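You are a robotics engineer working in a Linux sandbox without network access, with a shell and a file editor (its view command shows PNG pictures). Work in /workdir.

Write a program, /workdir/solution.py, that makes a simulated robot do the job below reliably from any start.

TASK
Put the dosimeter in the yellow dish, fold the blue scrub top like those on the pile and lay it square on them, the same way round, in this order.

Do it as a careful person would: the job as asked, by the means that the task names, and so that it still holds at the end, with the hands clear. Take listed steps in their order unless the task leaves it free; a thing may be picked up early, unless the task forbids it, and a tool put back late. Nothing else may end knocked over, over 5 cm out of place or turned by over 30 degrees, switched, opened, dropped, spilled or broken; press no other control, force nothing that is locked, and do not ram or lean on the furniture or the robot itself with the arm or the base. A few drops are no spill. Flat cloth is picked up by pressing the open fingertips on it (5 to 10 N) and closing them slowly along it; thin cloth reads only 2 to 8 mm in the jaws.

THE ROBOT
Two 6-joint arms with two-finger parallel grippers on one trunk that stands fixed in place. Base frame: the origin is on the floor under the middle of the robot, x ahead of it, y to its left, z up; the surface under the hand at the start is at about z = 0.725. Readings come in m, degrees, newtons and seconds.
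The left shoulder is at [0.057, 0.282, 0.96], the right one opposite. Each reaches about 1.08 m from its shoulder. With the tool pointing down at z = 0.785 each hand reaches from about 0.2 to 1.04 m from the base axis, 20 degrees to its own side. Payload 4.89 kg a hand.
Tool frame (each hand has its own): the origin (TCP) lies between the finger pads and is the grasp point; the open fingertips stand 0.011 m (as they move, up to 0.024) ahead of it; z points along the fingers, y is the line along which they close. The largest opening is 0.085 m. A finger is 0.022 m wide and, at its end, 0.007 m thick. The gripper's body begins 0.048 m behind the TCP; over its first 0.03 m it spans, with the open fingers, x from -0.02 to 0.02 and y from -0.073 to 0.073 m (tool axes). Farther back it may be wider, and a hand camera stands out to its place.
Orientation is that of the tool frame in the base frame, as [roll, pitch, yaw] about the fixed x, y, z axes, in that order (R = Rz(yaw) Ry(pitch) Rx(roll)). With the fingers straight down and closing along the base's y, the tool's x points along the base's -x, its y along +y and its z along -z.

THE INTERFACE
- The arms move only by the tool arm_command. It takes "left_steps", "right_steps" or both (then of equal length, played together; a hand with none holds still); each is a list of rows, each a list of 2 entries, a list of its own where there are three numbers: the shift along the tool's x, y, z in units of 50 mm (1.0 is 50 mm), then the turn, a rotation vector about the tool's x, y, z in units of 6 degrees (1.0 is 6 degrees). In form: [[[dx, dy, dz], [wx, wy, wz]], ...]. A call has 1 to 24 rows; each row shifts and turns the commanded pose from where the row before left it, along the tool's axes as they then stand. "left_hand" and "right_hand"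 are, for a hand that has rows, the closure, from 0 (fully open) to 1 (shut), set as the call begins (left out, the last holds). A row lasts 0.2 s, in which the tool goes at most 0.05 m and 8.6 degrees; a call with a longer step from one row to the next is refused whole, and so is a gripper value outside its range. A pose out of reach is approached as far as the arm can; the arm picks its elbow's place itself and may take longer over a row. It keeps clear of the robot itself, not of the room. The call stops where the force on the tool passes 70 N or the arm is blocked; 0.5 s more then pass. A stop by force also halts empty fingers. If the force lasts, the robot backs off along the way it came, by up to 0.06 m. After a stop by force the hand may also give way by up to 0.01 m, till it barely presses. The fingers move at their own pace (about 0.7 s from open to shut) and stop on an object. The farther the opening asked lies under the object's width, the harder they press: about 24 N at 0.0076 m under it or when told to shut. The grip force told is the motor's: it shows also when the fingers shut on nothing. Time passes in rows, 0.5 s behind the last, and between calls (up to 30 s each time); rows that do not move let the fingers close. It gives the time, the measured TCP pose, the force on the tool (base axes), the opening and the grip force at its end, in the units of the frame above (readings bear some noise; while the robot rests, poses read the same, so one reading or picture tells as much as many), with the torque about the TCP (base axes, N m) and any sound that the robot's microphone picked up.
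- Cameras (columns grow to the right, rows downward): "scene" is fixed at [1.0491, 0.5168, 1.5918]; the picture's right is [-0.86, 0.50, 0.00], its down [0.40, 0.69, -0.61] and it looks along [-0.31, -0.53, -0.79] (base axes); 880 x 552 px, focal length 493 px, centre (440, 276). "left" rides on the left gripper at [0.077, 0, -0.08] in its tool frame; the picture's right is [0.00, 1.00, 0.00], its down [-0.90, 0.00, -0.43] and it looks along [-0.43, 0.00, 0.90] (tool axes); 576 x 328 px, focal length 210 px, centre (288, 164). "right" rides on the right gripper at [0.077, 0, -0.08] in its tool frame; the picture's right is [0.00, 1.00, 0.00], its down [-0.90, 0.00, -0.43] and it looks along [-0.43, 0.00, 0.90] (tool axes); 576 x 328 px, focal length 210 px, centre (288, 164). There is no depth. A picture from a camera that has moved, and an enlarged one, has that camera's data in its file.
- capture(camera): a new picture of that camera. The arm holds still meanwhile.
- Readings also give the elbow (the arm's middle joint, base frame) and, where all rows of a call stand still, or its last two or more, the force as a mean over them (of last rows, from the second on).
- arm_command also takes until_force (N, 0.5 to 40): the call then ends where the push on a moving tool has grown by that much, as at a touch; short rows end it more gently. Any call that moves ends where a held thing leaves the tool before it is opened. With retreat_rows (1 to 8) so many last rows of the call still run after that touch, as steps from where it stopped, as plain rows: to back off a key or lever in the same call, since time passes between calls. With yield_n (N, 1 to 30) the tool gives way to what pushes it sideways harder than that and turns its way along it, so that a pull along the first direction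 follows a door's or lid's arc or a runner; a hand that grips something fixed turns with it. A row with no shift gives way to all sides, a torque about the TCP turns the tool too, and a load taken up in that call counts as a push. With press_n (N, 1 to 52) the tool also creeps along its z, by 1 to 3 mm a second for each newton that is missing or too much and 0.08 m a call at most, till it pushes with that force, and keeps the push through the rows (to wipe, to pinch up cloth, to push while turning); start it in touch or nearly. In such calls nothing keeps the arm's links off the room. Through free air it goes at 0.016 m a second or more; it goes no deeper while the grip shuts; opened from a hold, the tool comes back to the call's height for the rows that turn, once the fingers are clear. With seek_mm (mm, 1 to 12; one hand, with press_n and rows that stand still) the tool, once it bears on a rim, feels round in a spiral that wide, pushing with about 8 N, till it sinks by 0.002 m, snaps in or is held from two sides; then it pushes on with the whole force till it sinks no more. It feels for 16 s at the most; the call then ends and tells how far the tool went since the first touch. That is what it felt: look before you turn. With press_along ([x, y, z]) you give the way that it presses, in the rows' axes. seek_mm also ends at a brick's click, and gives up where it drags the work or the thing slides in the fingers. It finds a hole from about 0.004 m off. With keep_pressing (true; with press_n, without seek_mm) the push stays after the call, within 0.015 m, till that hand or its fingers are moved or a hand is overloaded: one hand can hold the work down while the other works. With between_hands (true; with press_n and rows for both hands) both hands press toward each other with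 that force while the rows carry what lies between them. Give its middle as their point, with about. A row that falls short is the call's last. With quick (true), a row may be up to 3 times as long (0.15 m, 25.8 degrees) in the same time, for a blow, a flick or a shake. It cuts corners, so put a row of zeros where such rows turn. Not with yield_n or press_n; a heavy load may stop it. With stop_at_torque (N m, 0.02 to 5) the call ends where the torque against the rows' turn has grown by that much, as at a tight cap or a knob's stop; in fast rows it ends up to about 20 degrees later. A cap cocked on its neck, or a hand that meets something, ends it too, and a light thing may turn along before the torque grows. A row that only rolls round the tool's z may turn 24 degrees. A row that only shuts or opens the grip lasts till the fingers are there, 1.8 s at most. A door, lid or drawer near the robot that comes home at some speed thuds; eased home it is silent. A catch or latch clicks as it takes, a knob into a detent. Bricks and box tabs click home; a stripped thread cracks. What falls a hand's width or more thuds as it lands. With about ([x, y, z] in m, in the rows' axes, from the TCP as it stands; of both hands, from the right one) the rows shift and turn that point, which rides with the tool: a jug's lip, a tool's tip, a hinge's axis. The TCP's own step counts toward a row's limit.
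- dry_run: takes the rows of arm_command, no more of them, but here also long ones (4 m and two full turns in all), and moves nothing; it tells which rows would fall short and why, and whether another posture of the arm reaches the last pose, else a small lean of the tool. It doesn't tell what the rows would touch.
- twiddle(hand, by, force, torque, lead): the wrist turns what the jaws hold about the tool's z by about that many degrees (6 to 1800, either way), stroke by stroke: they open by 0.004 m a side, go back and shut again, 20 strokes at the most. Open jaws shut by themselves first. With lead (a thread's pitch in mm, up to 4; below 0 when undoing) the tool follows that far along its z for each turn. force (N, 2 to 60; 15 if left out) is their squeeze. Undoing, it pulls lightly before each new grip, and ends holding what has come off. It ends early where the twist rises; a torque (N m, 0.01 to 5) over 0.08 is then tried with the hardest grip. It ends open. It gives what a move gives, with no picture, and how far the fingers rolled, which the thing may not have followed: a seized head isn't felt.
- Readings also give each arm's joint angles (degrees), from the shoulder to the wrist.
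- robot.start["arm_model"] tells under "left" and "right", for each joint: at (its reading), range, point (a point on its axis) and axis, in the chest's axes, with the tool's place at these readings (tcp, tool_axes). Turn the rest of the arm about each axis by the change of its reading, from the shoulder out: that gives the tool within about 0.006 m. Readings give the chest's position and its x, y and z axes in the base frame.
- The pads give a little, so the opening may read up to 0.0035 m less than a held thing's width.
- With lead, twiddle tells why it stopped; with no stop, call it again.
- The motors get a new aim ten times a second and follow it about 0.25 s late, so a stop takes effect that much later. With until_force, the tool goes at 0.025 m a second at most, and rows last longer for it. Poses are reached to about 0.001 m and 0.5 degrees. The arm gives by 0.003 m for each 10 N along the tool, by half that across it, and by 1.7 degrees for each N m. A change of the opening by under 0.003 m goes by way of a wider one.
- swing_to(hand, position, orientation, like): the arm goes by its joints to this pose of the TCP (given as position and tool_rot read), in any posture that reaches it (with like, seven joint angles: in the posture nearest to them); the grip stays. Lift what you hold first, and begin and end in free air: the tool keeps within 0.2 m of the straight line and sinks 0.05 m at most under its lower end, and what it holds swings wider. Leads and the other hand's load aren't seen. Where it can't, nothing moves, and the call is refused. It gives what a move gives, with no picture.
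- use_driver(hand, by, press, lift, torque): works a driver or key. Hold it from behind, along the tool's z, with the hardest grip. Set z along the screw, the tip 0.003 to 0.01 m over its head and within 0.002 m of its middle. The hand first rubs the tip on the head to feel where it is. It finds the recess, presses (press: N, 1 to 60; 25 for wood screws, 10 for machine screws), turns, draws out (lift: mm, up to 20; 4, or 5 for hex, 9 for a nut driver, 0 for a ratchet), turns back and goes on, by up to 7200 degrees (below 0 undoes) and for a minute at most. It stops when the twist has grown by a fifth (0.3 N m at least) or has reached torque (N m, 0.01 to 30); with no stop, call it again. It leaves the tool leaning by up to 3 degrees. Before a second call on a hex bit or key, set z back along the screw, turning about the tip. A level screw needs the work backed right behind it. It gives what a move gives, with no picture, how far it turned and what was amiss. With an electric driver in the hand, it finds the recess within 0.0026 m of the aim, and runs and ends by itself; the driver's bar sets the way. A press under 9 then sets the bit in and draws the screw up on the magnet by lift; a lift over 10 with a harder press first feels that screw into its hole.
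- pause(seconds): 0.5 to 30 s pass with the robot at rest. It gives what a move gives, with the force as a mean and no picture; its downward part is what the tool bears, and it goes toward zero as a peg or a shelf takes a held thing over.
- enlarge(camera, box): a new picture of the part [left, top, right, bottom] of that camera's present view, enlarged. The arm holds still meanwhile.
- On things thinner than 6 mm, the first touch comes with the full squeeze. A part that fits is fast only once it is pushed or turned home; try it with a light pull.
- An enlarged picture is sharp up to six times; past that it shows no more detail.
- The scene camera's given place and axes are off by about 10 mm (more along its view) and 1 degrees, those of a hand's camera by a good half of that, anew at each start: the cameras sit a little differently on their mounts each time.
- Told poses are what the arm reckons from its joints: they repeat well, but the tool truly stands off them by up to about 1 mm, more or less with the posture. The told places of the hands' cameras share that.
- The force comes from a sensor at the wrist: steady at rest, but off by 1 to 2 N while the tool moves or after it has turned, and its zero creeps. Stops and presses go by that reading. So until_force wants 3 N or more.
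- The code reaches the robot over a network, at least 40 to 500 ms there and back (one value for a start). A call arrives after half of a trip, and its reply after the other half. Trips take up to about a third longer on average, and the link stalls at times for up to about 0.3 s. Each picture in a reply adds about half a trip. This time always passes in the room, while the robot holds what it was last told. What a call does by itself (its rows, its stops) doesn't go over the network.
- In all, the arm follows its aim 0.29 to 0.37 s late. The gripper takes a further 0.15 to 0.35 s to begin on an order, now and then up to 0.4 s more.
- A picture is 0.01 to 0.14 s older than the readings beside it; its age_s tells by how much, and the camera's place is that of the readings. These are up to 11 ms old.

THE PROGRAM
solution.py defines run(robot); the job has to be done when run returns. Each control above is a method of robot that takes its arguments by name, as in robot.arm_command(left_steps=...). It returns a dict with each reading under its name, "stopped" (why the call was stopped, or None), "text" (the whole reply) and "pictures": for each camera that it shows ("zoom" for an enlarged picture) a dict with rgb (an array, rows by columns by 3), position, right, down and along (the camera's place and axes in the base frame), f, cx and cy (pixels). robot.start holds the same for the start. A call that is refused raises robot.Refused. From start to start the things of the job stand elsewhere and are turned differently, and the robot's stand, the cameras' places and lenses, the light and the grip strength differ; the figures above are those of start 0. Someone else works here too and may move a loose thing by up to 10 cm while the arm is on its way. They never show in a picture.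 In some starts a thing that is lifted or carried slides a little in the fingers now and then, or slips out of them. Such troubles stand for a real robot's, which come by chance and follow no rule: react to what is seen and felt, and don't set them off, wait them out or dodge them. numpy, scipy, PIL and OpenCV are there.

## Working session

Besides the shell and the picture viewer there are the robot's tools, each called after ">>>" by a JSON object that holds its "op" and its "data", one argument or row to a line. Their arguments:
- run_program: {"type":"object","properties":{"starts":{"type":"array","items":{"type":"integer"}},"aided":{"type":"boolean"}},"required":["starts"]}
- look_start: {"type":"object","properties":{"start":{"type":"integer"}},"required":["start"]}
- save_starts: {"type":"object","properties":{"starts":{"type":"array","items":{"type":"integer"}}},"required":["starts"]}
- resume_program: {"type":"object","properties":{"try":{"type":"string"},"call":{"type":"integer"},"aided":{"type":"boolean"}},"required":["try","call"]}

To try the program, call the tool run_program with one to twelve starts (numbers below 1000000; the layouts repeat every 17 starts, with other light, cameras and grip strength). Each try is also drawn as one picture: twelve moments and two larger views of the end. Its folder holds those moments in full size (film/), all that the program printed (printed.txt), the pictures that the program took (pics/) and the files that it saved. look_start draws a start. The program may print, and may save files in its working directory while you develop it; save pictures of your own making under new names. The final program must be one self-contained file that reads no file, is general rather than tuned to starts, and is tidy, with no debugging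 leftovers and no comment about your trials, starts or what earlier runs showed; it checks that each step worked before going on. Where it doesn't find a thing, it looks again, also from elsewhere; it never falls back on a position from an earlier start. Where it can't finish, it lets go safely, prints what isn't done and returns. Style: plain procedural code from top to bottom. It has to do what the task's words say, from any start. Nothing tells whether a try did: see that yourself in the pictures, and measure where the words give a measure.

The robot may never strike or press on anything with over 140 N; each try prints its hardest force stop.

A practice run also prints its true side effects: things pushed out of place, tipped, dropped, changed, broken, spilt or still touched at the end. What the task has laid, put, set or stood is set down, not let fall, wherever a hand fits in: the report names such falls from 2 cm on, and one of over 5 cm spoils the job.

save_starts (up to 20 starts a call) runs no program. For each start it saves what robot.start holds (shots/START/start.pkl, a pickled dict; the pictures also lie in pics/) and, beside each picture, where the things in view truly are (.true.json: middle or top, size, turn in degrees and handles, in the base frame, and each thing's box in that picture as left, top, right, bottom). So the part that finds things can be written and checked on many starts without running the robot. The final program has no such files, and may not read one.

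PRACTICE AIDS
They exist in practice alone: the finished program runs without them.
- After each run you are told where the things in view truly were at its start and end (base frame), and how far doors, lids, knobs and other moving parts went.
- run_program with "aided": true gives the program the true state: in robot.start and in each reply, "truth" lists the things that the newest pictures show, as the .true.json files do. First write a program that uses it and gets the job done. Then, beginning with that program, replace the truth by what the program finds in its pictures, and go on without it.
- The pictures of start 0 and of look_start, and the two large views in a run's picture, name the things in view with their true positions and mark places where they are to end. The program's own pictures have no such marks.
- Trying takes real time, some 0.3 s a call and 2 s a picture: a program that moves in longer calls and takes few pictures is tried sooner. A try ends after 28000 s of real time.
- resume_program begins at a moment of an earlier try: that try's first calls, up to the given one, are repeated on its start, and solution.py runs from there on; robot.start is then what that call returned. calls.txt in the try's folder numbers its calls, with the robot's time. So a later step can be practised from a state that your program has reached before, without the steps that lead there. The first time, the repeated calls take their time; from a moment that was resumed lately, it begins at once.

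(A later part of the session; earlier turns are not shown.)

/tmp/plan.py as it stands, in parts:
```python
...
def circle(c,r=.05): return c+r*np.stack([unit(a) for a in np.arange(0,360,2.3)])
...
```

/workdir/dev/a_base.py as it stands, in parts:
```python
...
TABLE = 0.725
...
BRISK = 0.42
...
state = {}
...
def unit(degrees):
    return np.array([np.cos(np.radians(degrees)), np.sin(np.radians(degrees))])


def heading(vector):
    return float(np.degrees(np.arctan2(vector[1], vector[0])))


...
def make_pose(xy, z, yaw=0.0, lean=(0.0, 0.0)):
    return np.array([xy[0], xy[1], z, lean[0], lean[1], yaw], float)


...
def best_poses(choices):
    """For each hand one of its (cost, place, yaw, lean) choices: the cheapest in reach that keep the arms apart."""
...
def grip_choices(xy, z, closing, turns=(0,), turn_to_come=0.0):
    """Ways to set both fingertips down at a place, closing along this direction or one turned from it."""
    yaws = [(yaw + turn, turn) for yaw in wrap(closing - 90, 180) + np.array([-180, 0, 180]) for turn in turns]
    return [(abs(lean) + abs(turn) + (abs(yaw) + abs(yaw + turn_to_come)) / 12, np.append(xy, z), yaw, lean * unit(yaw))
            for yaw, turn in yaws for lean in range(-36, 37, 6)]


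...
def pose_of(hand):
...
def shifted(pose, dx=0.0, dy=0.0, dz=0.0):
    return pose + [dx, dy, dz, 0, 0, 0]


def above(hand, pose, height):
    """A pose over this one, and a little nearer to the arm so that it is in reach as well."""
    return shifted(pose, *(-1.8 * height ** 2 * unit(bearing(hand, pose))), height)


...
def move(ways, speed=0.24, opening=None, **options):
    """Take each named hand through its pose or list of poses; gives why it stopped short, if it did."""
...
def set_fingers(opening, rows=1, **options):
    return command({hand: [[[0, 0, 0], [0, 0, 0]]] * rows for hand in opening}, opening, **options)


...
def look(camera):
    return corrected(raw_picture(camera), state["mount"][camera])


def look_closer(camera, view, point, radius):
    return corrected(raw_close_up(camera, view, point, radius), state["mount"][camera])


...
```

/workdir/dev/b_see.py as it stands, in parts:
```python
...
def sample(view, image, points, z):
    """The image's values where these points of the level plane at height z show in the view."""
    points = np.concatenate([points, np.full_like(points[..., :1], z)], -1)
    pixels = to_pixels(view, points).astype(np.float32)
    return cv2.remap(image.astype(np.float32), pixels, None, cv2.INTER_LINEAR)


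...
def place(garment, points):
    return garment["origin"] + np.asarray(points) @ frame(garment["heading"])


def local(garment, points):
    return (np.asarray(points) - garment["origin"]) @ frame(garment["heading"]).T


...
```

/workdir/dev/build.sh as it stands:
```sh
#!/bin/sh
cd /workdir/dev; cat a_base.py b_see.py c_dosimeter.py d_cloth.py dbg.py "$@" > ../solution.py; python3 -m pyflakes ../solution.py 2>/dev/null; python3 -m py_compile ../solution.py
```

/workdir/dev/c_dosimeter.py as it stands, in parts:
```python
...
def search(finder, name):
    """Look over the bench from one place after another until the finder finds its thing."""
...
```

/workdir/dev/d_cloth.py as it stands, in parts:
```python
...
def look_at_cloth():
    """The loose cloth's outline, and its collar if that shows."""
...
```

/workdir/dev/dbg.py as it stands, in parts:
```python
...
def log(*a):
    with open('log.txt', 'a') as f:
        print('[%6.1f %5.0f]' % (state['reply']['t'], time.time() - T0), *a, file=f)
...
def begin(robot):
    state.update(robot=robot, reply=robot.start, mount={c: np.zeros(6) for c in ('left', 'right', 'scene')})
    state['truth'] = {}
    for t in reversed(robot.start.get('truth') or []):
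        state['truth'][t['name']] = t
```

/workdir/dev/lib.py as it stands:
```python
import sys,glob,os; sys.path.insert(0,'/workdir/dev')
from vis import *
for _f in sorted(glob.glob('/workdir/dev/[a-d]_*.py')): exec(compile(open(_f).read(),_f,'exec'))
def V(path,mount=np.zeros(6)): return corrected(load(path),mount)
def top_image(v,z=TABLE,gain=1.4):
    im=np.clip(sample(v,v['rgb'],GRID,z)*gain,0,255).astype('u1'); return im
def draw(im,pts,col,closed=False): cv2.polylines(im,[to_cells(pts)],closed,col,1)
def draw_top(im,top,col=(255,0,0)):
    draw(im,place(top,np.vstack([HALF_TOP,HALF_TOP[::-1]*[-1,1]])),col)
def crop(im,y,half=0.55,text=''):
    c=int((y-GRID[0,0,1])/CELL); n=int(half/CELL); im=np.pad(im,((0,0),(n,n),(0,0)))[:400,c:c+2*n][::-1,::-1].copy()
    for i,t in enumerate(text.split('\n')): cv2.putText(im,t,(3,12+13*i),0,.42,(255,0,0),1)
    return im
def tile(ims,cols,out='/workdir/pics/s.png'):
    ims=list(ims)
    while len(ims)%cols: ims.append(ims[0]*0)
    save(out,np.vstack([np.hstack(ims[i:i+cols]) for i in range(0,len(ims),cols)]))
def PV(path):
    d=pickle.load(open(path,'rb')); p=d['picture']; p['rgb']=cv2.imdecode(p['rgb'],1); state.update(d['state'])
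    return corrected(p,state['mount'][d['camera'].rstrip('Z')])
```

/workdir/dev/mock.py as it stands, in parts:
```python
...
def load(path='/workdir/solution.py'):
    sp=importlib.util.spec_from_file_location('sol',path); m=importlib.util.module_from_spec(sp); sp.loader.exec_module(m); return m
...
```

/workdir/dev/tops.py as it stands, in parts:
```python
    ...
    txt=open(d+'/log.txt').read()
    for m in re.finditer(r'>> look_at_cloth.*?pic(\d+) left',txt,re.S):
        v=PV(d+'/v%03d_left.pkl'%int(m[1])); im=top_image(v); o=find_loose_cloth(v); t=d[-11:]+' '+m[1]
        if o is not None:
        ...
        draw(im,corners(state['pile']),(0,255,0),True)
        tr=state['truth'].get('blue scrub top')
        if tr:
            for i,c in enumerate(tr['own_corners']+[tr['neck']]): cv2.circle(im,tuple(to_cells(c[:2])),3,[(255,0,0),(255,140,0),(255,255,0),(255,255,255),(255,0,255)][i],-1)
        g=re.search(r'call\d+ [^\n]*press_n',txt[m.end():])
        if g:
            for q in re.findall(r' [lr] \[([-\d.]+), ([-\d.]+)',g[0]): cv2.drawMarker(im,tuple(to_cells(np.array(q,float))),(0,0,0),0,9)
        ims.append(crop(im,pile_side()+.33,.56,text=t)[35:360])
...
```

```bash
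cd /workdir; grep -n -A200 'find_bench_edge' runs/005_start5/log.txt | cut -c1-260 | head -150
```

```text
95:[  64.5    87] >> find_bench_edge {'f': 209.6, 'middle': array([287.5, 163.5]), 'position': array([0.497, 0.37 , 1.305])}
96:[  64.5    87] << find_bench_edge [0.   0.61]
97-[  64.5    87] >> look_at_cloth
98-[  66.4    88] call66 1r 1.9s l [0.629, 0.372, 1.265, 9, 0, 0] F[0.8, -0.1, 0.6] g0.0853 r [0.419, -0.421, 1.084, 0, 0, 0] F[0.7, -0.7, -0.2] g0.0848 {'quick': True} 
99-[  66.4    89] pic67 left ([[0.747, 0.452, 0.727], [0.829, 0.452, 0.727], [0.887, 0.378, 0.726], [0.767, 0.54, 0.726]], [0.998, 0.474, 0.727], 0.14, 0.837)
100-[  66.4    89] << look_at_cloth ['..', None]
101-[  66.4    89] diameter 0.32630058049656085 [[0.747 0.536]
102- [1.027 0.368]] done []
103-[  66.4    89] >> draw_out .. 67
104-[  68.8    91] call68 5r 2.4s l [0.768, 0.375, 0.877, 0, 0, -60] F[2.4, -0.7, -1.5] g0.0452 {'quick': True} 
105-[  70.7   103] call69 6r 1.9s l [0.798, 0.373, 0.75, 0, 0, -60] F[0.8, -1.3, 6.4] g0.0468  
106-[  76.8   172] call70 3r 6.1s l [0.798, 0.373, 0.754, 1, 0, -60] F[4.1, -0.1, 7.8] g0.0036 {'press_n': 7} 
107-[  81.7   222] call71 18r 4.9s l [0.67, -0.06, 1.523, 42, -34, 1] F[-1.0, 2.0, 1.4] g0.0036 {'quick': True} 
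108-[  81.7   222] peek hang
109-[  81.7   224] pic72 scene ([[0.643, -0.035, 1.217], [0.68, -0.139, 1.385], [0.69, -0.094, 0.942], [0.688, -0.129, 0.856]], [0.713, -0.044, 0.876], 0.07, 1.522)
110-[  87.5   275] call73 24r 5.8s l [0.898, 0.536, 0.841, 0, 0, 0] F[0.6, -0.3, -0.1] g0.0032  
111-[  89.1   291] call74 4r 1.6s l [0.94, 0.654, 0.763, 0, 0, 0] F[0.1, -0.3, 0.5] g0.0036  
112-[  89.1   291] peek laid
113-[  89.1   294] pic75 scene ([[0.732, 0.464, 0.727], [0.888, 0.528, 0.768], [0.779, 0.124, 0.761], [0.75, 0.065, 0.727]], [0.806, 0.127, 0.727], 0.28, 0.779)
114-[  91.0   308] call76 1r 1.9s l [0.94, 0.654, 0.763, 0, 0, 0] F[0.7, -0.2, 0.8] g0.0456  
115-[  93.1   316] call77 3r 2.1s l [0.912, 0.645, 0.892, 0, 0, 0] F[0.4, 0.1, 0.7] g0.0456  
116-[  93.1   316] << draw_out None
117-[  93.1   316] >> look_at_cloth
118-[  96.1   319] call78 7r 3.0s l [0.632, 0.372, 1.266, 9, 0, 0] F[0.3, 0.2, 0.4] g0.0853 r [0.42, -0.42, 1.085, 0, 0, 0] F[0.6, 0.3, -0.8] g0.0848 {'quick': True} 
119-[  96.1   320] pic79 left ([[0.732, 0.464, 0.727], [0.888, 0.524, 0.767], [0.779, 0.124, 0.761], [0.75, 0.065, 0.726]], [0.806, 0.127, 0.727], 0.29, 0.779)
120-[  96.1   321] << look_at_cloth ['..', None]
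121-[  96.1   321] diameter 0.6431572547598615 [[0.932 0.678]
122- [0.759 0.058]] done ['rope']
123-[  96.1   321] >> spread_by_ends .. [441, 48]
124-[ 100.0   325] call80 8r 3.9s l [0.904, 0.644, 0.877, 0, 0, -1] F[0.1, 0.1, 0.4] g0.0452 r [0.73, 0.066, 0.876, 0, 0, 7] F[0.6, 0.9, -0.6] g0.0448 {'quick': True} 
125-[ 101.9   336] call81 6r 1.9s l [0.933, 0.652, 0.751, 0, 0, -1] F[-1.0, -0.6, 7.0] g0.0456 r [0.756, 0.084, 0.75, 0, 0, 7] F[0.1, -0.4, 4.4] g0.0448  
126-[ 108.0   421] call82 3r 6.1s l [0.932, 0.651, 0.754, 0, 0, -1] F[0.0, -0.7, 7.9] g0.0043 r [0.756, 0.085, 0.751, 0, 0, 7] F[1.0, 0.3, 6.3] g0.0041 {'press_n': 7} 
127-[ 112.3   469] call83 14r 4.3s l [0.513, 0.606, 1.305, 0, 0, 15] F[-0.1, -0.1, 0.2] g0.0043 r [0.514, 0.014, 1.303, 0, 0, 24] F[0.9, 0.7, -0.8] g0.0036 {'quick': True} 
128-[ 112.3   469] peek hang
129-[ 112.3   471] pic84 scene ([[0.47, 0.434, 1.074], [0.497, 0.491, 1.25], [0.553, 0.416, 0.745], [0.507, 0.01, 1.277]], [0.502, 0.096, 0.94], 0.17, 1.3)
130-[ 118.5   532] call85 22r 6.2s l [0.98, 0.606, 0.766, 12, 2, 16] F[0.2, 0.6, 1.6] g0.0043 r [0.974, 0.011, 0.765, 27, 13, 25] F[0.0, 0.1, 0.7] g0.0036  
131-[ 118.5   532] peek laid
132-[ 118.5   535] pic86 scene ([[0.876, 0.427, 0.731], [0.994, 0.494, 0.777], [0.59, 0.456, 0.682], [0.979, 0.015, 0.739]], [0.723, 0.117, 0.727], 0.6, 0.778)
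133-[ 120.1   549] call87 1r 1.6s l [0.979, 0.606, 0.766, 12, 2, 16] F[0.2, 0.6, 1.6] g0.0444 r [0.974, 0.011, 0.765, 27, 13, 25] F[-0.5, 0.0, 0.3] g0.0448  
134-[ 122.2   560] call88 3r 2.1s l [0.95, 0.599, 0.895, 12, 2, 16] F[-0.7, 0.4, 1.8] g0.0444 r [0.945, -0.001, 0.895, 27, 13, 25] F[-0.8, -0.3, 1.0] g0.0448  
135-[ 122.2   560] << spread_by_ends None
136-[ 122.2   560] >> look_at_cloth
137-[ 124.9   563] call89 9r 2.7s l [0.629, 0.37, 1.264, 9, 0, 0] F[0.1, 0.4, 1.3] g0.0853 r [0.417, -0.418, 1.083, 0, 0, 0] F[0.7, -0.3, -0.9] g0.0848 {'quick': True} 
138-[ 124.9   564] pic90 left ([[0.875, 0.426, 0.731], [1.001, 0.486, 0.776], [0.59, 0.456, 0.682], [0.972, 0.005, 0.735]], [0.723, 0.117, 0.727], 0.61, 0.78)
139-[ 124.9   566] pic91 leftZ
140-[ 124.9   566] << look_at_cloth ['..', {'origin': array([0.71 , 0.111]), 'heading': -133.229, 'score': 0.516, 'clear': [0.257, 0.357], 'contrast': 0.06547012, 'face': 1}]
141-[ 124.9   566] diameter 0.6398829771604182 [[0.602 0.494]
142- [1.014 0.004]] done ['rope', 'ends']
143-[ 124.9   566] >> fold_hem_under {'origin': array([0.71 , 0.111]), 'heading': -133.229, 'score': 0.516, 'clear': [0.257, 0.357], 'contrast': 0.06547012, 'face': 1} 0.18
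144-[ 124.9   566] no: the arms would be in each other's way
145-[ 124.9   566] >> spread_by_side .. {'origin': array([0.71 , 0.111]), 'heading': -133.229, 'score': 0.516, 'clear': [0.257, 0.357], 'contrast': 0.06547012, 'face': 1} 1
146-[ 124.9   566] no: the hem corner does not show
147-[ 124.9   566] >> draw_out .. 330
148-[ 128.2   568] call92 8r 3.3s l [0.966, 0.042, 0.881, 28, -9, -17] F[0.3, 0.7, 1.6] g0.0452 {'quick': True} 
149-[ 130.1   575] call93 6r 1.9s l [0.994, 0.031, 0.751, 29, -9, -17] F[0.5, 1.1, 4.8] g0.0452  
150-[ 136.2   623] call94 3r 6.1s l [0.996, 0.031, 0.753, 29, -9, -17] F[1.6, 1.0, 8.6] g0.0043 {'press_n': 7} 
151-[ 140.6   667] call95 18r 4.4s l [0.666, -0.06, 1.524, 42, -33, 120] F[-5.4, 3.5, 1.9] g0.0041 {'quick': True} 
152-[ 140.6   667] peek hang
153-[ 140.6   669] pic96 scene ([[0.647, -0.139, 1.007], [0.677, -0.082, 0.776], [0.588, -0.153, 0.86], [0.695, -0.082, 1.531]], [0.707, -0.168, 1.189], 0.08, 1.536)
154-[ 146.3   729] call97 24r 5.7s l [0.898, 0.532, 0.839, 0, 0, 120] F[-3.1, 0.5, 3.5] g0.0036  
155-[ 147.7   746] call98 4r 1.4s l [0.941, 0.65, 0.761, 0, 0, 120] F[-3.4, 0.9, 3.5] g0.0036  
156-[ 147.7   746] peek laid
157-[ 147.7   749] pic99 scene ([[0.753, 0.179, 0.749], [0.854, 0.027, 0.727], [0.605, 0.111, 0.737], [0.966, 0.633, 0.735]], [0.824, 0.314, 0.765], 0.31, 0.804)
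158-[ 150.2   765] call100 1r 2.5s l [0.941, 0.649, 0.761, 0, 0, 120] F[-3.0, 1.6, 2.9] g0.0448  
159-[ 151.7   768] call101 3r 1.5s l [0.911, 0.642, 0.891, 0, 0, 120] F[-3.2, 1.6, 3.5] g0.0448  
160-[ 151.7   768] << draw_out None
161-[ 151.7   768] >> look_at_cloth
162-[ 155.0   771] call102 9r 3.3s l [0.632, 0.372, 1.265, 9, 0, 0] F[0.0, -0.1, 0.9] g0.0848 r [0.42, -0.42, 1.085, 0, 0, 0] F[1.6, -0.4, -1.2] g0.0848 {'quick': True} 
163-[ 155.0   772] pic103 left ([[0.753, 0.179, 0.749], [0.854, 0.027, 0.727], [0.605, 0.111, 0.737], [0.967, 0.626, 0.735]], [0.823, 0.312, 0.764], 0.31, 0.804)
164-[ 155.0   772] << look_at_cloth ['..', None]
165-[ 155.0   772] diameter 0.685965816574701 [[ 0.949  0.66 ]
166- [ 0.844 -0.018]] done ['rope', 'ends', 'rope']
167-[ 155.0   772] >> spread_by_ends .. [534, 168]
168-[ 158.3   776] call104 8r 3.3s l [0.915, 0.628, 0.874, 0, 0, -5] F[0.1, 0.2, 0.3] g0.0448 r [0.808, -0.006, 0.877, 0, 0, 19] F[0.8, 0.0, -0.4] g0.0448 {'quick': True} 
169-[ 160.1   787] call105 6r 1.8s l [0.948, 0.633, 0.753, 0, 0, -5] F[0.2, -0.1, 7.6] g0.0452 r [0.837, 0.007, 0.75, 0, 0, 19] F[-0.1, -0.7, 5.4] g0.0448  
170-[ 163.2   824] call106 3r 3.1s l [0.948, 0.633, 0.755, 0, 0, -5] F[0.8, -1.4, 7.6] g0.0048 r [0.837, 0.008, 0.753, 0, 1, 19] F[0.3, 1.2, 6.6] g0.0024 {'press_n': 7} 
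171-[ 167.1   869] call107 15r 3.9s l [0.511, 0.649, 1.304, 0, 0, 5] F[-0.2, -0.2, 0.5] g0.0048 r [0.512, 0.013, 1.304, 0, 0, 29] F[0.1, 0.6, -0.4] g0.0024 {'quick': True} 
172-[ 167.1   869] peek hang
173-[ 167.1   872] pic108 scene ([[0.512, 0.285, 0.906], [0.541, 0.03, 1.255], [0.451, 0.178, 0.836], [0.541, 0.657, 1.289]], [0.454, 0.52, 0.986], 0.18, 1.303)
174-[ 173.2   935] call109 22r 6.1s l [0.98, 0.65, 0.765, 12, 3, 5] F[0.5, -0.1, 1.2] g0.0043 r [0.973, 0.008, 0.765, 27, 13, 29] F[-0.6, -0.5, 0.5] g0.0024  
175-[ 173.2   935] peek laid
176-[ 173.2   937] pic110 scene ([[0.724, 0.286, 0.727], [1.027, 0.027, 0.747], [0.629, 0.183, 0.733], [1.014, 0.66, 0.757]], [0.755, 0.533, 0.727], 0.54, 0.775)
177-[ 175.0   953] call111 1r 1.8s l [0.98, 0.65, 0.765, 12, 3, 5] F[0.6, 0.0, 0.9] g0.0444 r [0.973, 0.008, 0.764, 27, 13, 29] F[-1.2, -0.5, 0.6] g0.0448  
178-[ 176.3   962] call112 3r 1.3s l [0.951, 0.643, 0.895, 12, 3, 5] F[0.3, 0.5, 0.6] g0.0444 r [0.944, -0.005, 0.892, 27, 13, 29] F[-0.5, -0.8, -0.7] g0.0448  
179-[ 176.3   962] << spread_by_ends None
180-[ 176.3   962] >> look_at_cloth
181-[ 178.8   968] call113 9r 2.5s l [0.631, 0.37, 1.266, 9, 0, 0] F[0.3, 0.1, 0.5] g0.0848 r [0.421, -0.421, 1.085, 1, 0, 0] F[1.2, 0.1, -0.7] g0.0848 {'quick': True} 
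182-[ 178.8   969] pic114 left ([[0.724, 0.286, 0.727], [1.033, 0.02, 0.741], [0.629, 0.183, 0.733], [1.008, 0.672, 0.746]], [0.755, 0.533, 0.727], 0.54, 0.774)
183-[ 178.8   971] pic115 leftZ
184-[ 178.8   971] << look_at_cloth ['..', {'origin': array([0.743, 0.539]), 'heading': 135.121, 'score': 0.597, 'clear': [0.36, 0.225], 'contrast': 0.0060699466, 'face': -1}]
185-[ 178.8   971] diameter 0.6937176984593769 [[ 1.005  0.682]
186- [ 1.024 -0.011]] done ['rope', 'ends', 'rope', 'ends']
187-[ 178.8   971] >> fold_hem_under {'origin': array([0.743, 0.539]), 'heading': 135.121, 'score': 0.597, 'clear': [0.36, 0.225], 'contrast': 0.0060699466, 'face': -1} 0.18
188-[ 182.9   974] call116 10r 4.1s l [0.899, 0.6, 0.878, 0, 0, 45] F[-1.5, 1.0, 2.7] g0.0452 r [0.65, 0.322, 0.875, 12, 12, 45] F[-0.8, -0.1, 1.5] g0.0448 {'quick': True} 
189-[ 184.8   983] call117 6r 1.9s l [0.931, 0.607, 0.749, 0, 0, 45] F[-1.7, 0.6, 5.4] g0.0452 r [0.673, 0.347, 0.75, 13, 13, 45] F[-1.0, 0.4, 3.3] g0.0448  
190-[ 190.9  1051] call118 3r 6.1s l [0.932, 0.607, 0.752, 0, 0, 45] F[-1.9, 0.6, 6.9] g0.0043 r [0.674, 0.347, 0.752, 13, 13, 45] F[-1.0, -0.9, 7.6] g0.0048 {'press_n': 7} 
191-[ 194.0  1103] call119 12r 3.1s l [0.902, 0.458, 1.272, 29, 1, 90] F[-3.7, 2.4, 2.3] g0.0043 r [0.894, 0.092, 1.272, 46, 28, 90] F[-2.8, 0.1, 0.0] g0.0043 {'quick': True} 
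192-[ 194.0  1103] peek hang
193-[ 194.0  1107] pic120 scene ([[0.803, 0.462, 0.727], [1.012, 0.086, 0.729], [0.877, 0.058, 1.109], [0.905, 0.537, 1.206]], [0.873, 0.284, 1.213], 0.17, 1.276)
194-[ 200.5  1202] call121 24r 6.5s l [0.846, 0.459, 0.853, 0, 0, 90] F[-2.5, 0.9, 2.5] g0.0041 r [0.842, 0.096, 0.855, 10, 6, 90] F[-2.6, 0.4, 0.6] g0.0043  
195-[ 201.7  1224] call122 3r 1.2s l [0.879, 0.459, 0.761, 0, 0, 90] F[-2.6, 0.9, 4.0] g0.0041 r [0.873, 0.095, 0.761, 15, 9, 90] F[-2.0, 0.6, 2.8] g0.0043  
196-[ 201.7  1224] peek laid
197-[ 201.7  1228] pic123 scene ([[0.768, 0.469, 0.726], [0.939, 0.084, 0.734], [0.754, 0.089, 0.75], [0.758, 0.548, 0.738]], [0.847, 0.28, 0.766], 0.4, 0.782)
198-[ 204.2  1257] call124 1r 2.5s l [0.879, 0.459, 0.759, 0, 0, 90] F[-2.2, 1.0, 3.0] g0.0456 r [0.874, 0.094, 0.76, 15, 9, 90] F[-2.2, 0.2, 1.4] g0.0444  
199-[ 206.4  1274] call125 3r 2.2s l [0.849, 0.458, 0.889, 0, 0, 90] F[-2.4, 1.5, 2.4] g0.0456 r [0.848, 0.077, 0.889, 15, 9, 90] F[-2.3, 0.3, 1.3] g0.0444  
200-[ 206.4  1274] << fold_hem_under None
201-[ 206.4  1274] >> look_at_cloth
202-[ 210.0  1280] call126 9r 3.6s l [0.63, 0.373, 1.265, 9, 0, 0] F[0.5, 0.1, 0.9] g0.0853 r [0.421, -0.421, 1.086, 0, 0, 0] F[0.2, 0.4, -1.0] g0.0848 {'quick': True} 
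203-[ 210.0  1282] pic127 left ([[0.766, 0.469, 0.726], [0.939, 0.084, 0.732], [0.753, 0.089, 0.75], [0.757, 0.548, 0.737]], [0.86, 0.276, 0.75], 0.4, 0.792)
204-[ 210.0  1282] << look_at_cloth ['..', None]
205-[ 210.0  1282] diameter 0.5714264887207104 [[ 0.754  0.561]
206- [ 0.74  -0.01 ]] done ['rope', 'ends', 'rope', 'ends', 'hem']
207-[ 210.0  1282] >> draw_out .. 162
208-[ 213.6  1285] call128 7r 3.6s l [0.715, 0.032, 0.878, 0, 0, -4] F[0.0, 0.2, 0.5] g0.0452 {'quick': True} 
209-[ 215.5  1295] call129 6r 1.9s l [0.743, 0.016, 0.751, 0, 0, -4] F[-0.5, 1.0, 9.4] g0.0456  
210-[ 218.4  1327] call130 3r 2.9s l [0.744, 0.017, 0.754, 0, 0, -5] F[0.1, 2.1, 8.1] g0.0048 {'press_n': 7} 
211-[ 222.9  1371] call131 15r 4.5s l [0.665, -0.06, 1.521, 42, -33, 0] F[-1.3, 1.9, 1.4] g0.0048 {'quick': True} 
212-[ 222.9  1371] peek hang
213-[ 222.9  1373] pic132 scene ([[0.656, -0.137, 0.815], [0.666, -0.087, 1.049], [0.679, -0.04, 1.471], [0.737, -0.106, 0.873]], [0.746, -0.011, 1.176], 0.08, 1.528)
214-[ 228.6  1424] call133 24r 5.7s l [0.898, 0.531, 0.837, 0, -1, 0] F[0.3, -0.3, 0.9] g0.0048  
215-[ 230.1  1438] call134 4r 1.5s l [0.941, 0.647, 0.76, 0, 0, 0] F[-0.1, -0.7, 1.8] g0.0048  
216-[ 230.1  1438] peek laid
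217-[ 230.1  1440] pic135 scene ([[0.633, 0.084, 0.727], [0.722, 0.331, 0.727], [0.918, 0.63, 0.726], [0.757, 0.143, 0.726]], [0.969, 0.34, 0.727], 0.36, 0.795)
218-[ 231.7  1452] call136 1r 1.6s l [0.942, 0.648, 0.759, 0, 0, 0] F[0.2, 0.2, 1.0] g0.0448  
219-[ 233.1  1462] call137 3r 1.4s l [0.912, 0.64, 0.889, 0, 0, 0] F[0.2, 0.2, 0.9] g0.0448  
220-[ 233.1  1462] << draw_out None
```

```bash
cd /workdir; cat > /tmp/v.py <<'E'
exec(open('/workdir/dev/lib.py').read())
d='runs/005_start5/'
ims=[]
for n,c in [(103,'left'),(114,'left'),(127,'left')]:
    v=PV(d+'v%03d_%s.pkl'%(n,c)); im=v['rgb'][::-1,::-1]; im=cv2.resize(im[20:260,130:470],None,fx=880/340,fy=880/340,interpolation=cv2.INTER_CUBIC)[:552]; ims.append(np.clip(im*1.6,0,255).astype('u1'))
for n in (108,110,120):
    v=PV(d+'v%03d_scene.pkl'%n); ims.append(np.clip(v['rgb']*1.6,0,255).astype('u1'))
tile(ims,2)
E
python3 /tmp/v.py; cat shots/0/pics/000_scene.true.json | python3 -c "
import json,sys
for t in json.load(sys.stdin): print(t)"
```

```text
time_s
things
```

View /workdir/pics/s.png

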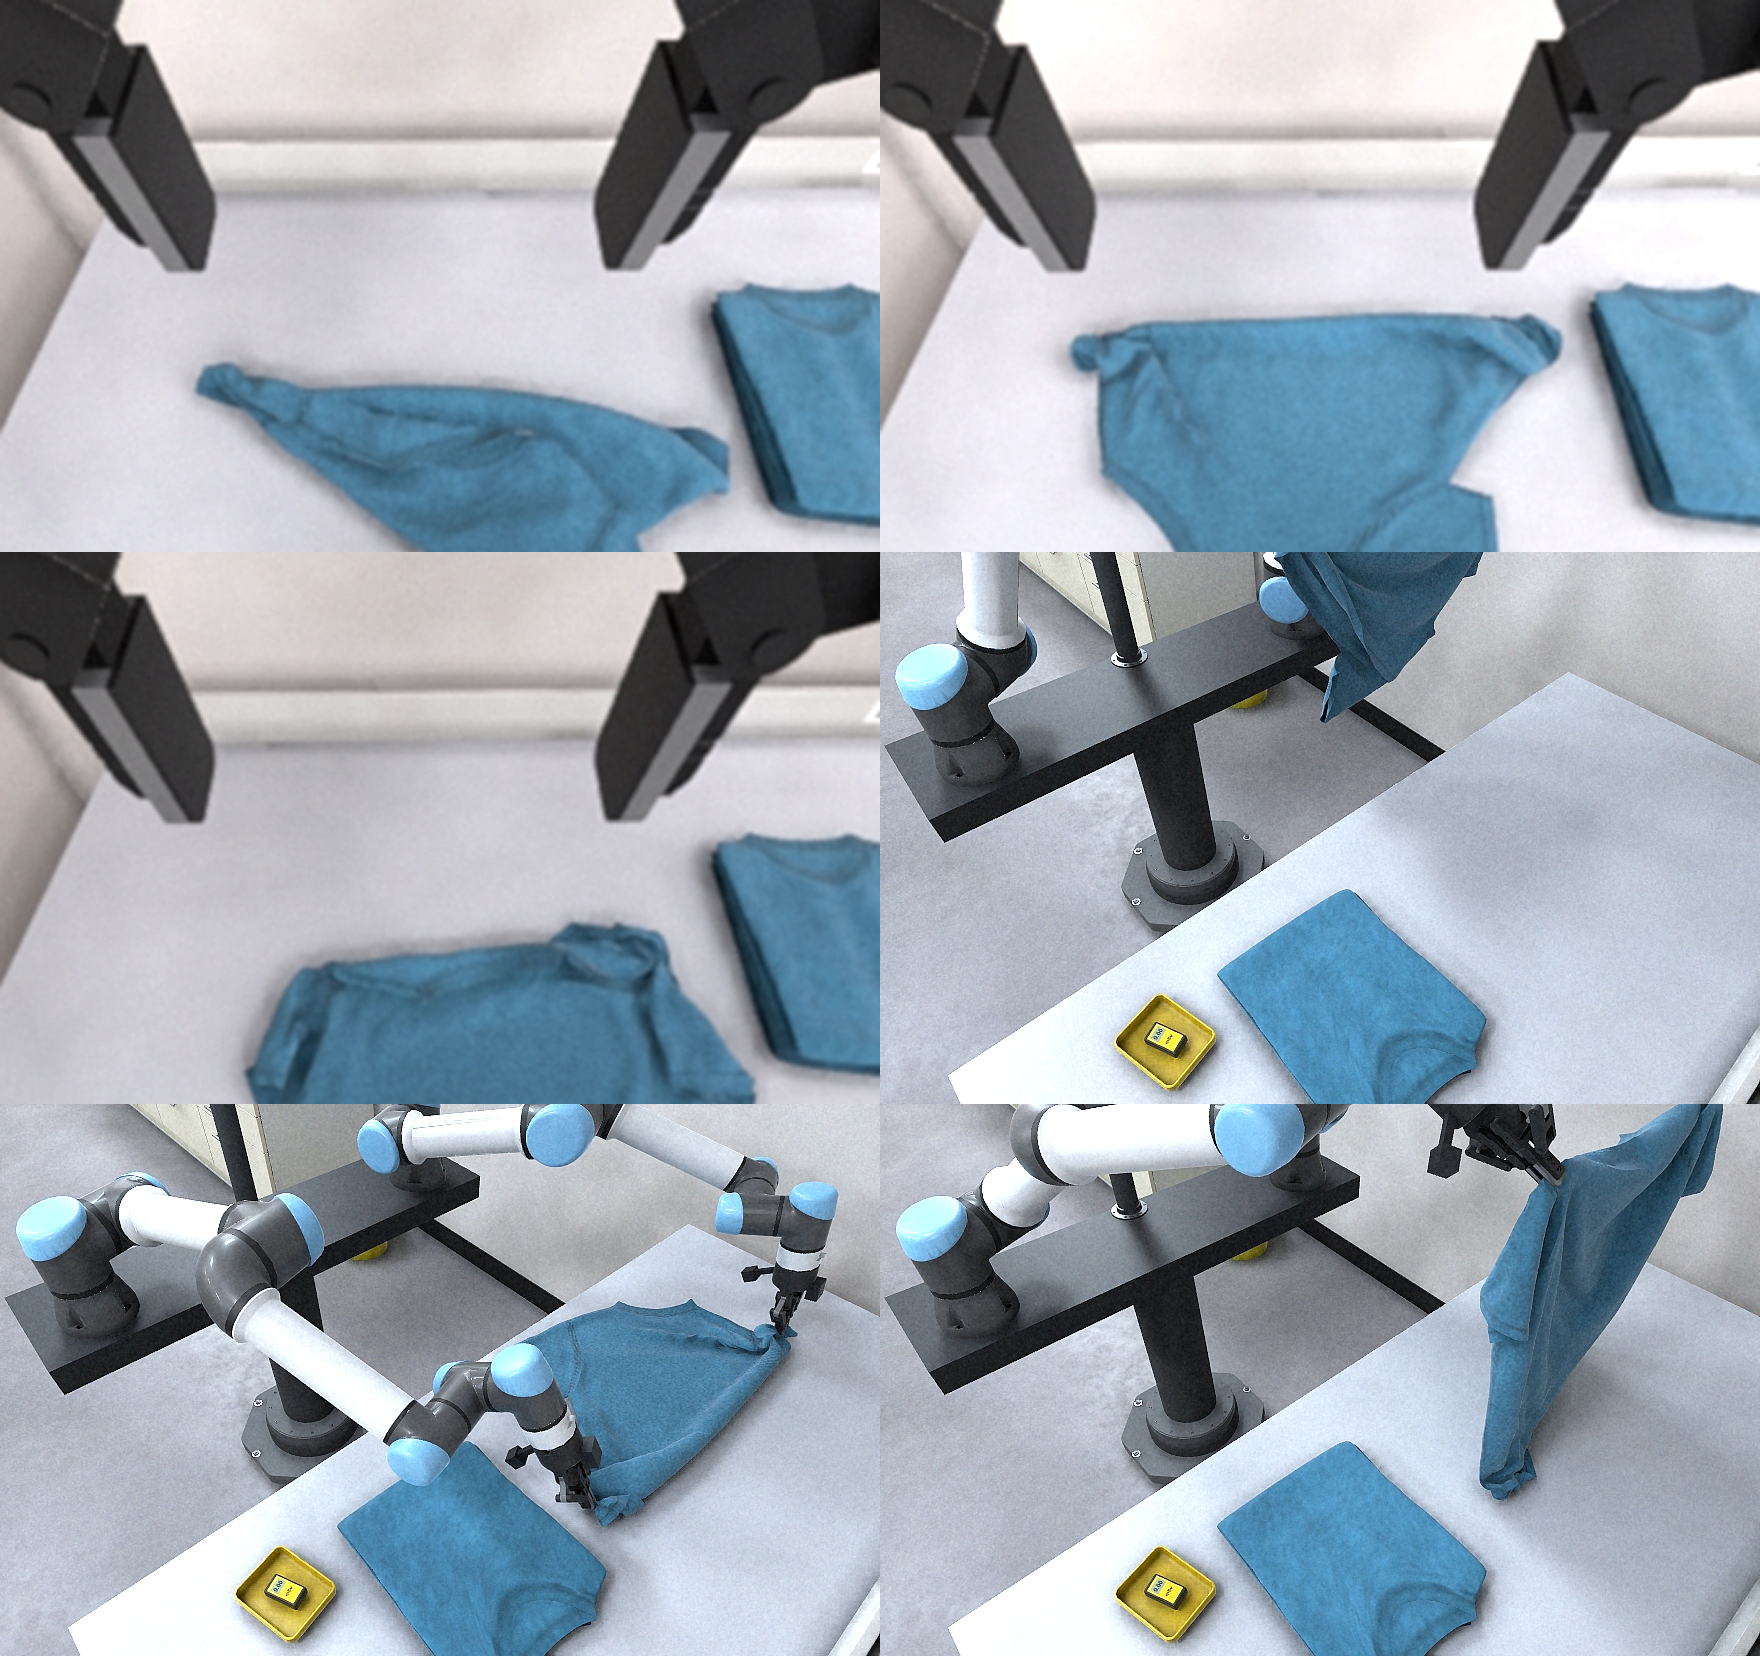

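```bash
cd /workdir; cat > /tmp/v.py <<'E'
exec(open('/workdir/dev/lib.py').read())
import re
ims=[]
for d in sorted(glob.glob('runs/005*')):
    txt=open(d+'/log.txt').read()
    m=re.search(r'>> look_at_cloth.*?pic(\d+) left',txt,re.S)
    v=PV(d+'/v%03d_left.pkl'%int(m[1])); tr=state['truth']['blue scrub top']
    if not ims: print(tr)
    g=re.search(r'call\d+ [^\n]*press_n',txt[m.end():]); print(d,g[0])
    q=np.array(re.findall(r' [lr] \[([-\d.]+), ([-\d.]+)',g[0])[0],float)
    c=np.array(tr['own_corners'][0][:2]); n=np.array(tr['neck'][:2]); f={'origin':c,'heading':heading(n-c)}
    s=np.arange(-.3,.1,.0007); P=place(f,np.stack(np.meshgrid(-(s+.1),s),-1))
    im=sample(v,v['rgb'],P,TABLE+.005); im=np.clip(im/np.median(im[250:320,250:320])*120,0,255).astype('u1')
    px=lambda p:(int((-local(f,p)[0]+.2)/.0007),int((local(f,p)[1]+.3)/.0007))
    for i,k in enumerate(tr['own_corners']+[tr['neck']]): cv2.circle(im,px(k[:2]),3,[(255,0,0),(255,140,0),(255,255,0),(255,255,255),(255,0,255)][i],-1)
    cv2.drawMarker(im,px(q),(0,0,0),0,15); cv2.putText(im,d,(5,15),0,.5,(255,0,0)); ims.append(im)
tile(ims,3)
E
python3 /tmp/v.py; ls runs/004_start4/pics | head -50
```

```text
000_left.json
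000_left.png
000_right.json
000_right.png
000_scene.json
000_scene.png
002_left.json
002_left.png
009_scene.json
009_scene.png
010_right.json
010_right.png
012_right.json
012_right.png
020_left.json
020_left.png
021_scene.json
021_scene.png
023_left.json
023_left.png
024_scene.json
024_scene.pngTraceback (most recent call last):
  File "/tmp/v.py", line 7, in <module>
    v=PV(d+'/v%03d_left.pkl'%int(m[1])); tr=state['truth']['blue scrub top']
                                 ~^^^
TypeError: 'NoneType' object is not subscriptable
```

View /workdir/pics/s.png

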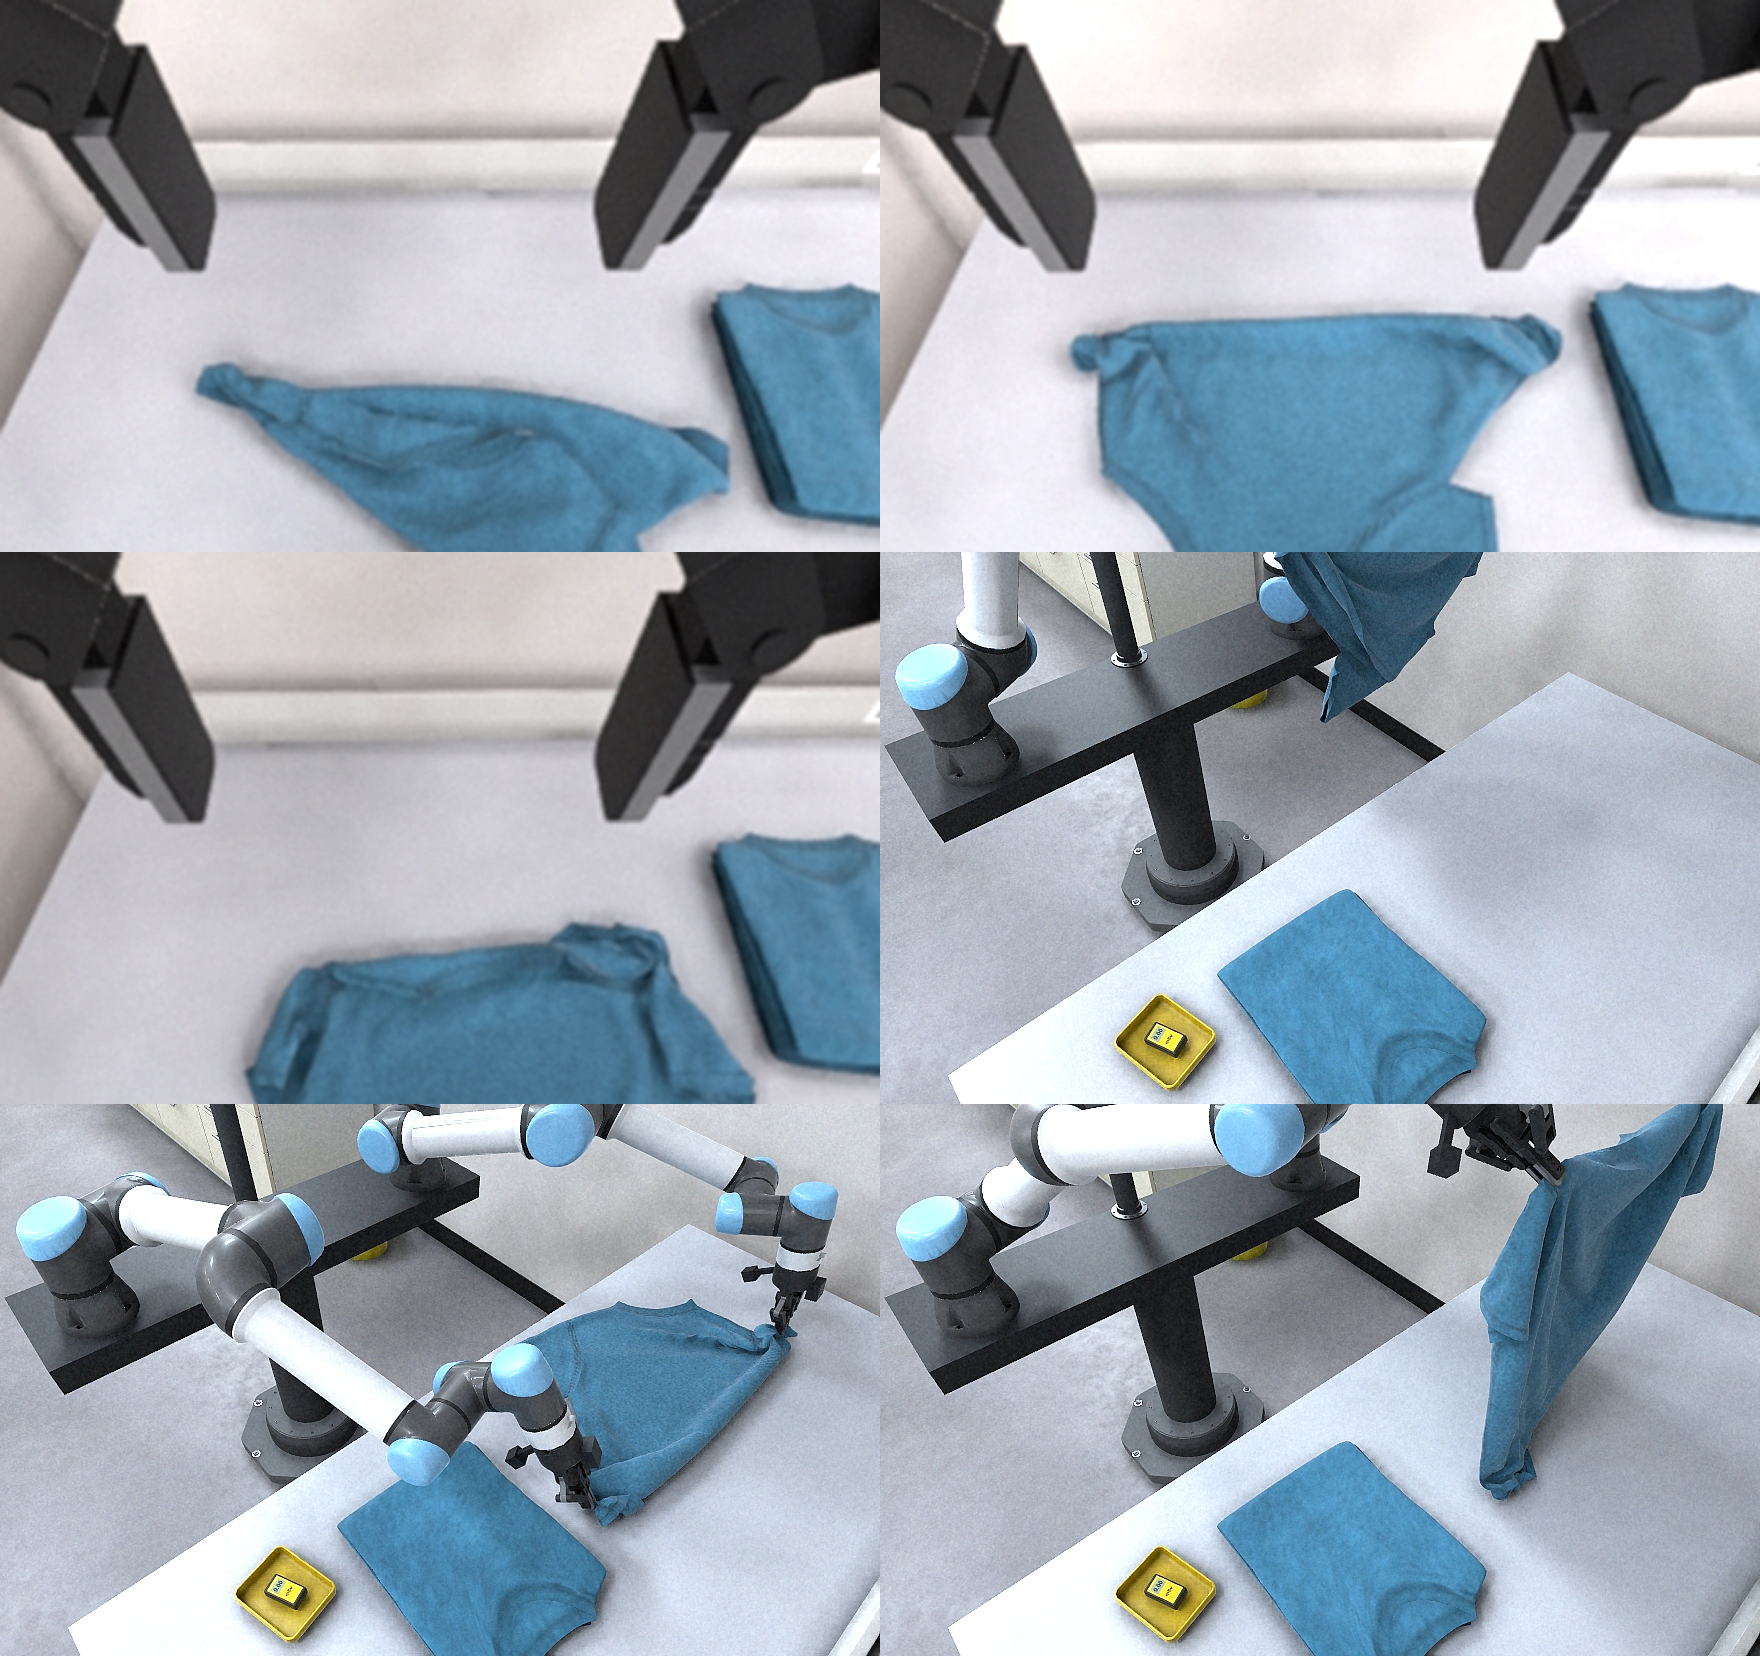

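```bash
cd /workdir; sed -i "s#sorted(glob.glob('runs/005\*'))#['runs/005_start3','runs/005_start8','runs/005_start5']#" /tmp/v.py; python3 /tmp/v.py; cat runs/005_start5/calls.txt | cut -c1-120 | sed -n 105,122p
```

```text
{'name': 'blue scrub top', 'centre': [0.799, 0.213, 0.764], 'corners': [[0.797, 0.086, 0.772], [0.932, 0.16, 0.728], [0.752, 0.37, 0.738], [0.656, 0.217, 0.73]], 'top_z': 0.837, 'own_corners': [[0.705, 0.307, 0.727], [0.765, 0.251, 0.727], [0.757, 0.158, 0.726], [0.78, 0.357, 0.726]], 'lies_open': 0.14, 'neck': [0.903, 0.152, 0.727]}
runs/005_start3 call70 3r 3.2s l [0.727, 0.302, 0.755, 1, 0, 78] F[6.5, 6.1, 8.2] g0.0072 {'press_n
runs/005_start8 call73 3r 2.6s l [0.788, 0.509, 0.754, 0, 0, -75] F[4.2, 1.1, 8.2] g0.0072 {'press_n
runs/005_start5 call70 3r 6.1s l [0.798, 0.373, 0.754, 1, 0, -60] F[4.1, -0.1, 7.8] g0.0036 {'press_n
105 160.1 s arm_command
106 163.2 s arm_command
107 167.1 s arm_command
108 167.1 s capture
109 173.2 s arm_command
110 173.2 s capture
111 175.0 s arm_command
112 176.3 s arm_command
113 178.8 s arm_command
114 178.9 s capture
115 179.4 s enlarge
116 182.9 s arm_command
117 184.8 s arm_command
118 190.9 s arm_command
119 194.0 s arm_command
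120 194.1 s capture
121 200.5 s arm_command
122 201.7 s arm_command
```

View /workdir/pics/s.png

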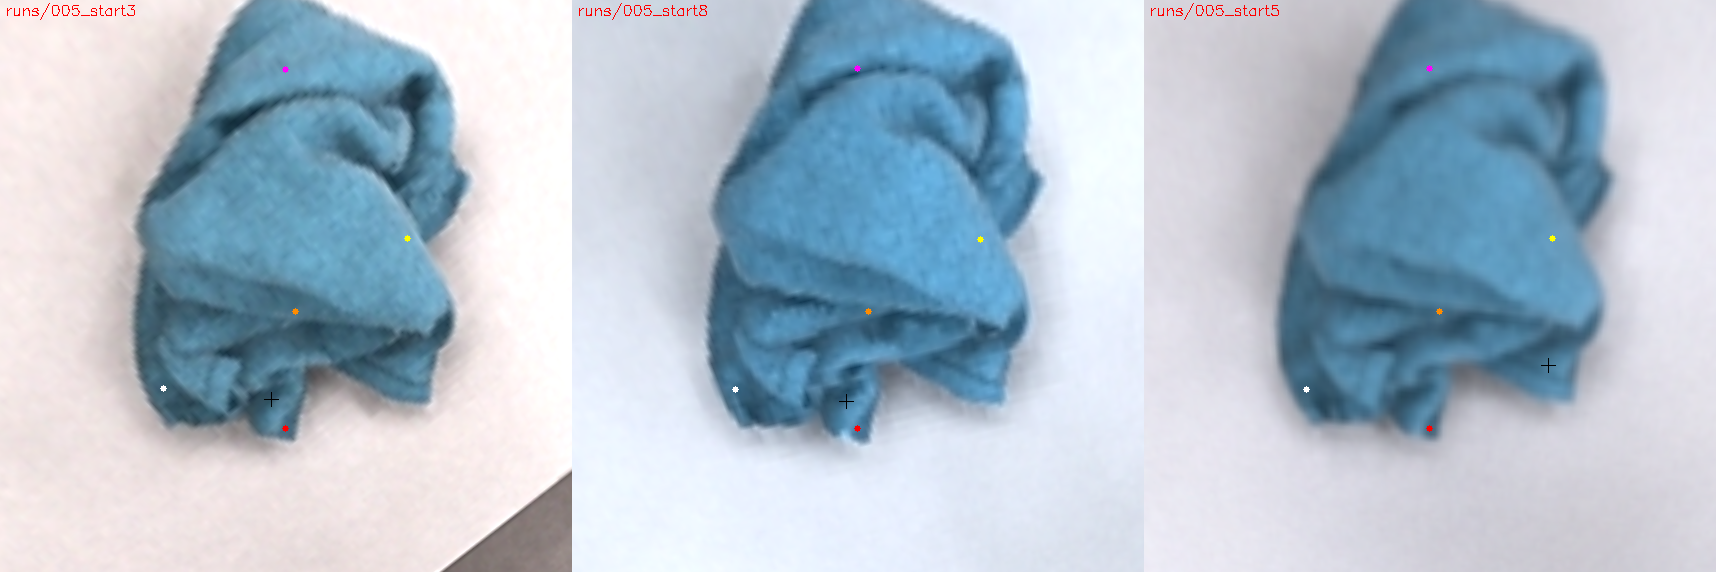

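```bash
cd /workdir; cat > dev/mkstate.py <<'E'
"""mkstate.py pkl...: prints STATES literal for resumed experiments (keyed by left position y at that time is not needed: first only)"""
import pickle,sys,numpy as np
np.set_printoptions(precision=6,suppress=True,legacy='1.25',threshold=100000)
s=pickle.load(open(sys.argv[1],'rb'))['state']; s.pop('truth',None)
print('from numpy import array\nSTATE =',repr(s))
E
python3 dev/mkstate.py runs/005_start5/v115_leftZ.pkl > dev/st.py; cat dev/st.py
cat > dev/e6.py <<'E'

def side_look(xy):
    v = look('right'); look_closer('right', v, np.append(xy, TABLE + 0.03), 0.09)
def trial(xy, closing, opening, pull, up=0.04, press=True):
    xy = np.array(xy); log('TRIAL', xy, closing, opening, pull, up, press)
    grip = best_poses({'left': grip_choices(xy, TABLE, closing)})['left']
    move({'left': [above('left', grip, 0.1), shifted(grip, dz=0.035), shifted(grip, dz=0.014), shifted(grip, dz=0.004), grip]}, opening={'left': opening})
    if press: set_fingers({'left': 0.0}, 3, press_n=7)
    else: move({'left': shifted(grip, dz=0.001)}, opening={'left': 0.0}); set_fingers({'left': 0.0})
    move({'left': shifted(grip, *pull, up)}, 0.12)
    side_look(xy)
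    move({'left': shifted(grip, *(np.array(pull) * 2), 0.006)}, 0.12)
    set_fingers({'left': 0.03})
    move({'left': [above('left', pose_of('left'), h) for h in (0.045, 0.13)]})
    side_look(xy); look('left')
def job(robot):
    state.update(STATE)
    move({'right': make_pose([0.66, -0.03], TABLE + 0.2, 45, 25 * unit(45))}, BRISK)
    trial((0.995, 0.2), 0, 0.045, (0.01, 0))
    trial((1.005, 0.34), 0, 0.022, (0.01, 0))
    trial((1.02, 0.48), 0, 0.045, (0.01, 0), press=False)
    move({'right': make_pose([0.5, -0.05], TABLE + 0.15, 45, 35 * unit(45))}, BRISK)
    trial((0.675, 0.4), 0, 0.022, (-0.01, 0), press=False)
    trial((0.78, 0.29), 0, 0.03, (-0.02, 0), 0.1)
    look_at_cloth()
def run(robot):
    begin(robot)
    try:
        job(robot)
    except Exception:
        log(traceback.format_exc())
        print(traceback.format_exc()[-300:])
E
dev/build.sh st.py e6.py
```

```text
from numpy import array
STATE = {'mount': {'left': array([-0.001774,  0.000524, -0.004128, -0.000741,  0.007515,  0.002505]), 'right': array([ 0.000485, -0.010868,  0.001018,  0.006591,  0.004209, -0.006018]), 'scene': array([0., 0., 0., 0., 0., 0.])}, 'calls': 115, 'pile': {'origin': array([ 1.096191, -0.202837]), 'heading': -3.0853793734807273, 'width': 0.27208276903971873, 'length': 0.3553586503728382}, 'edge': array([0.  , 0.61]), 'cloth': True}
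```

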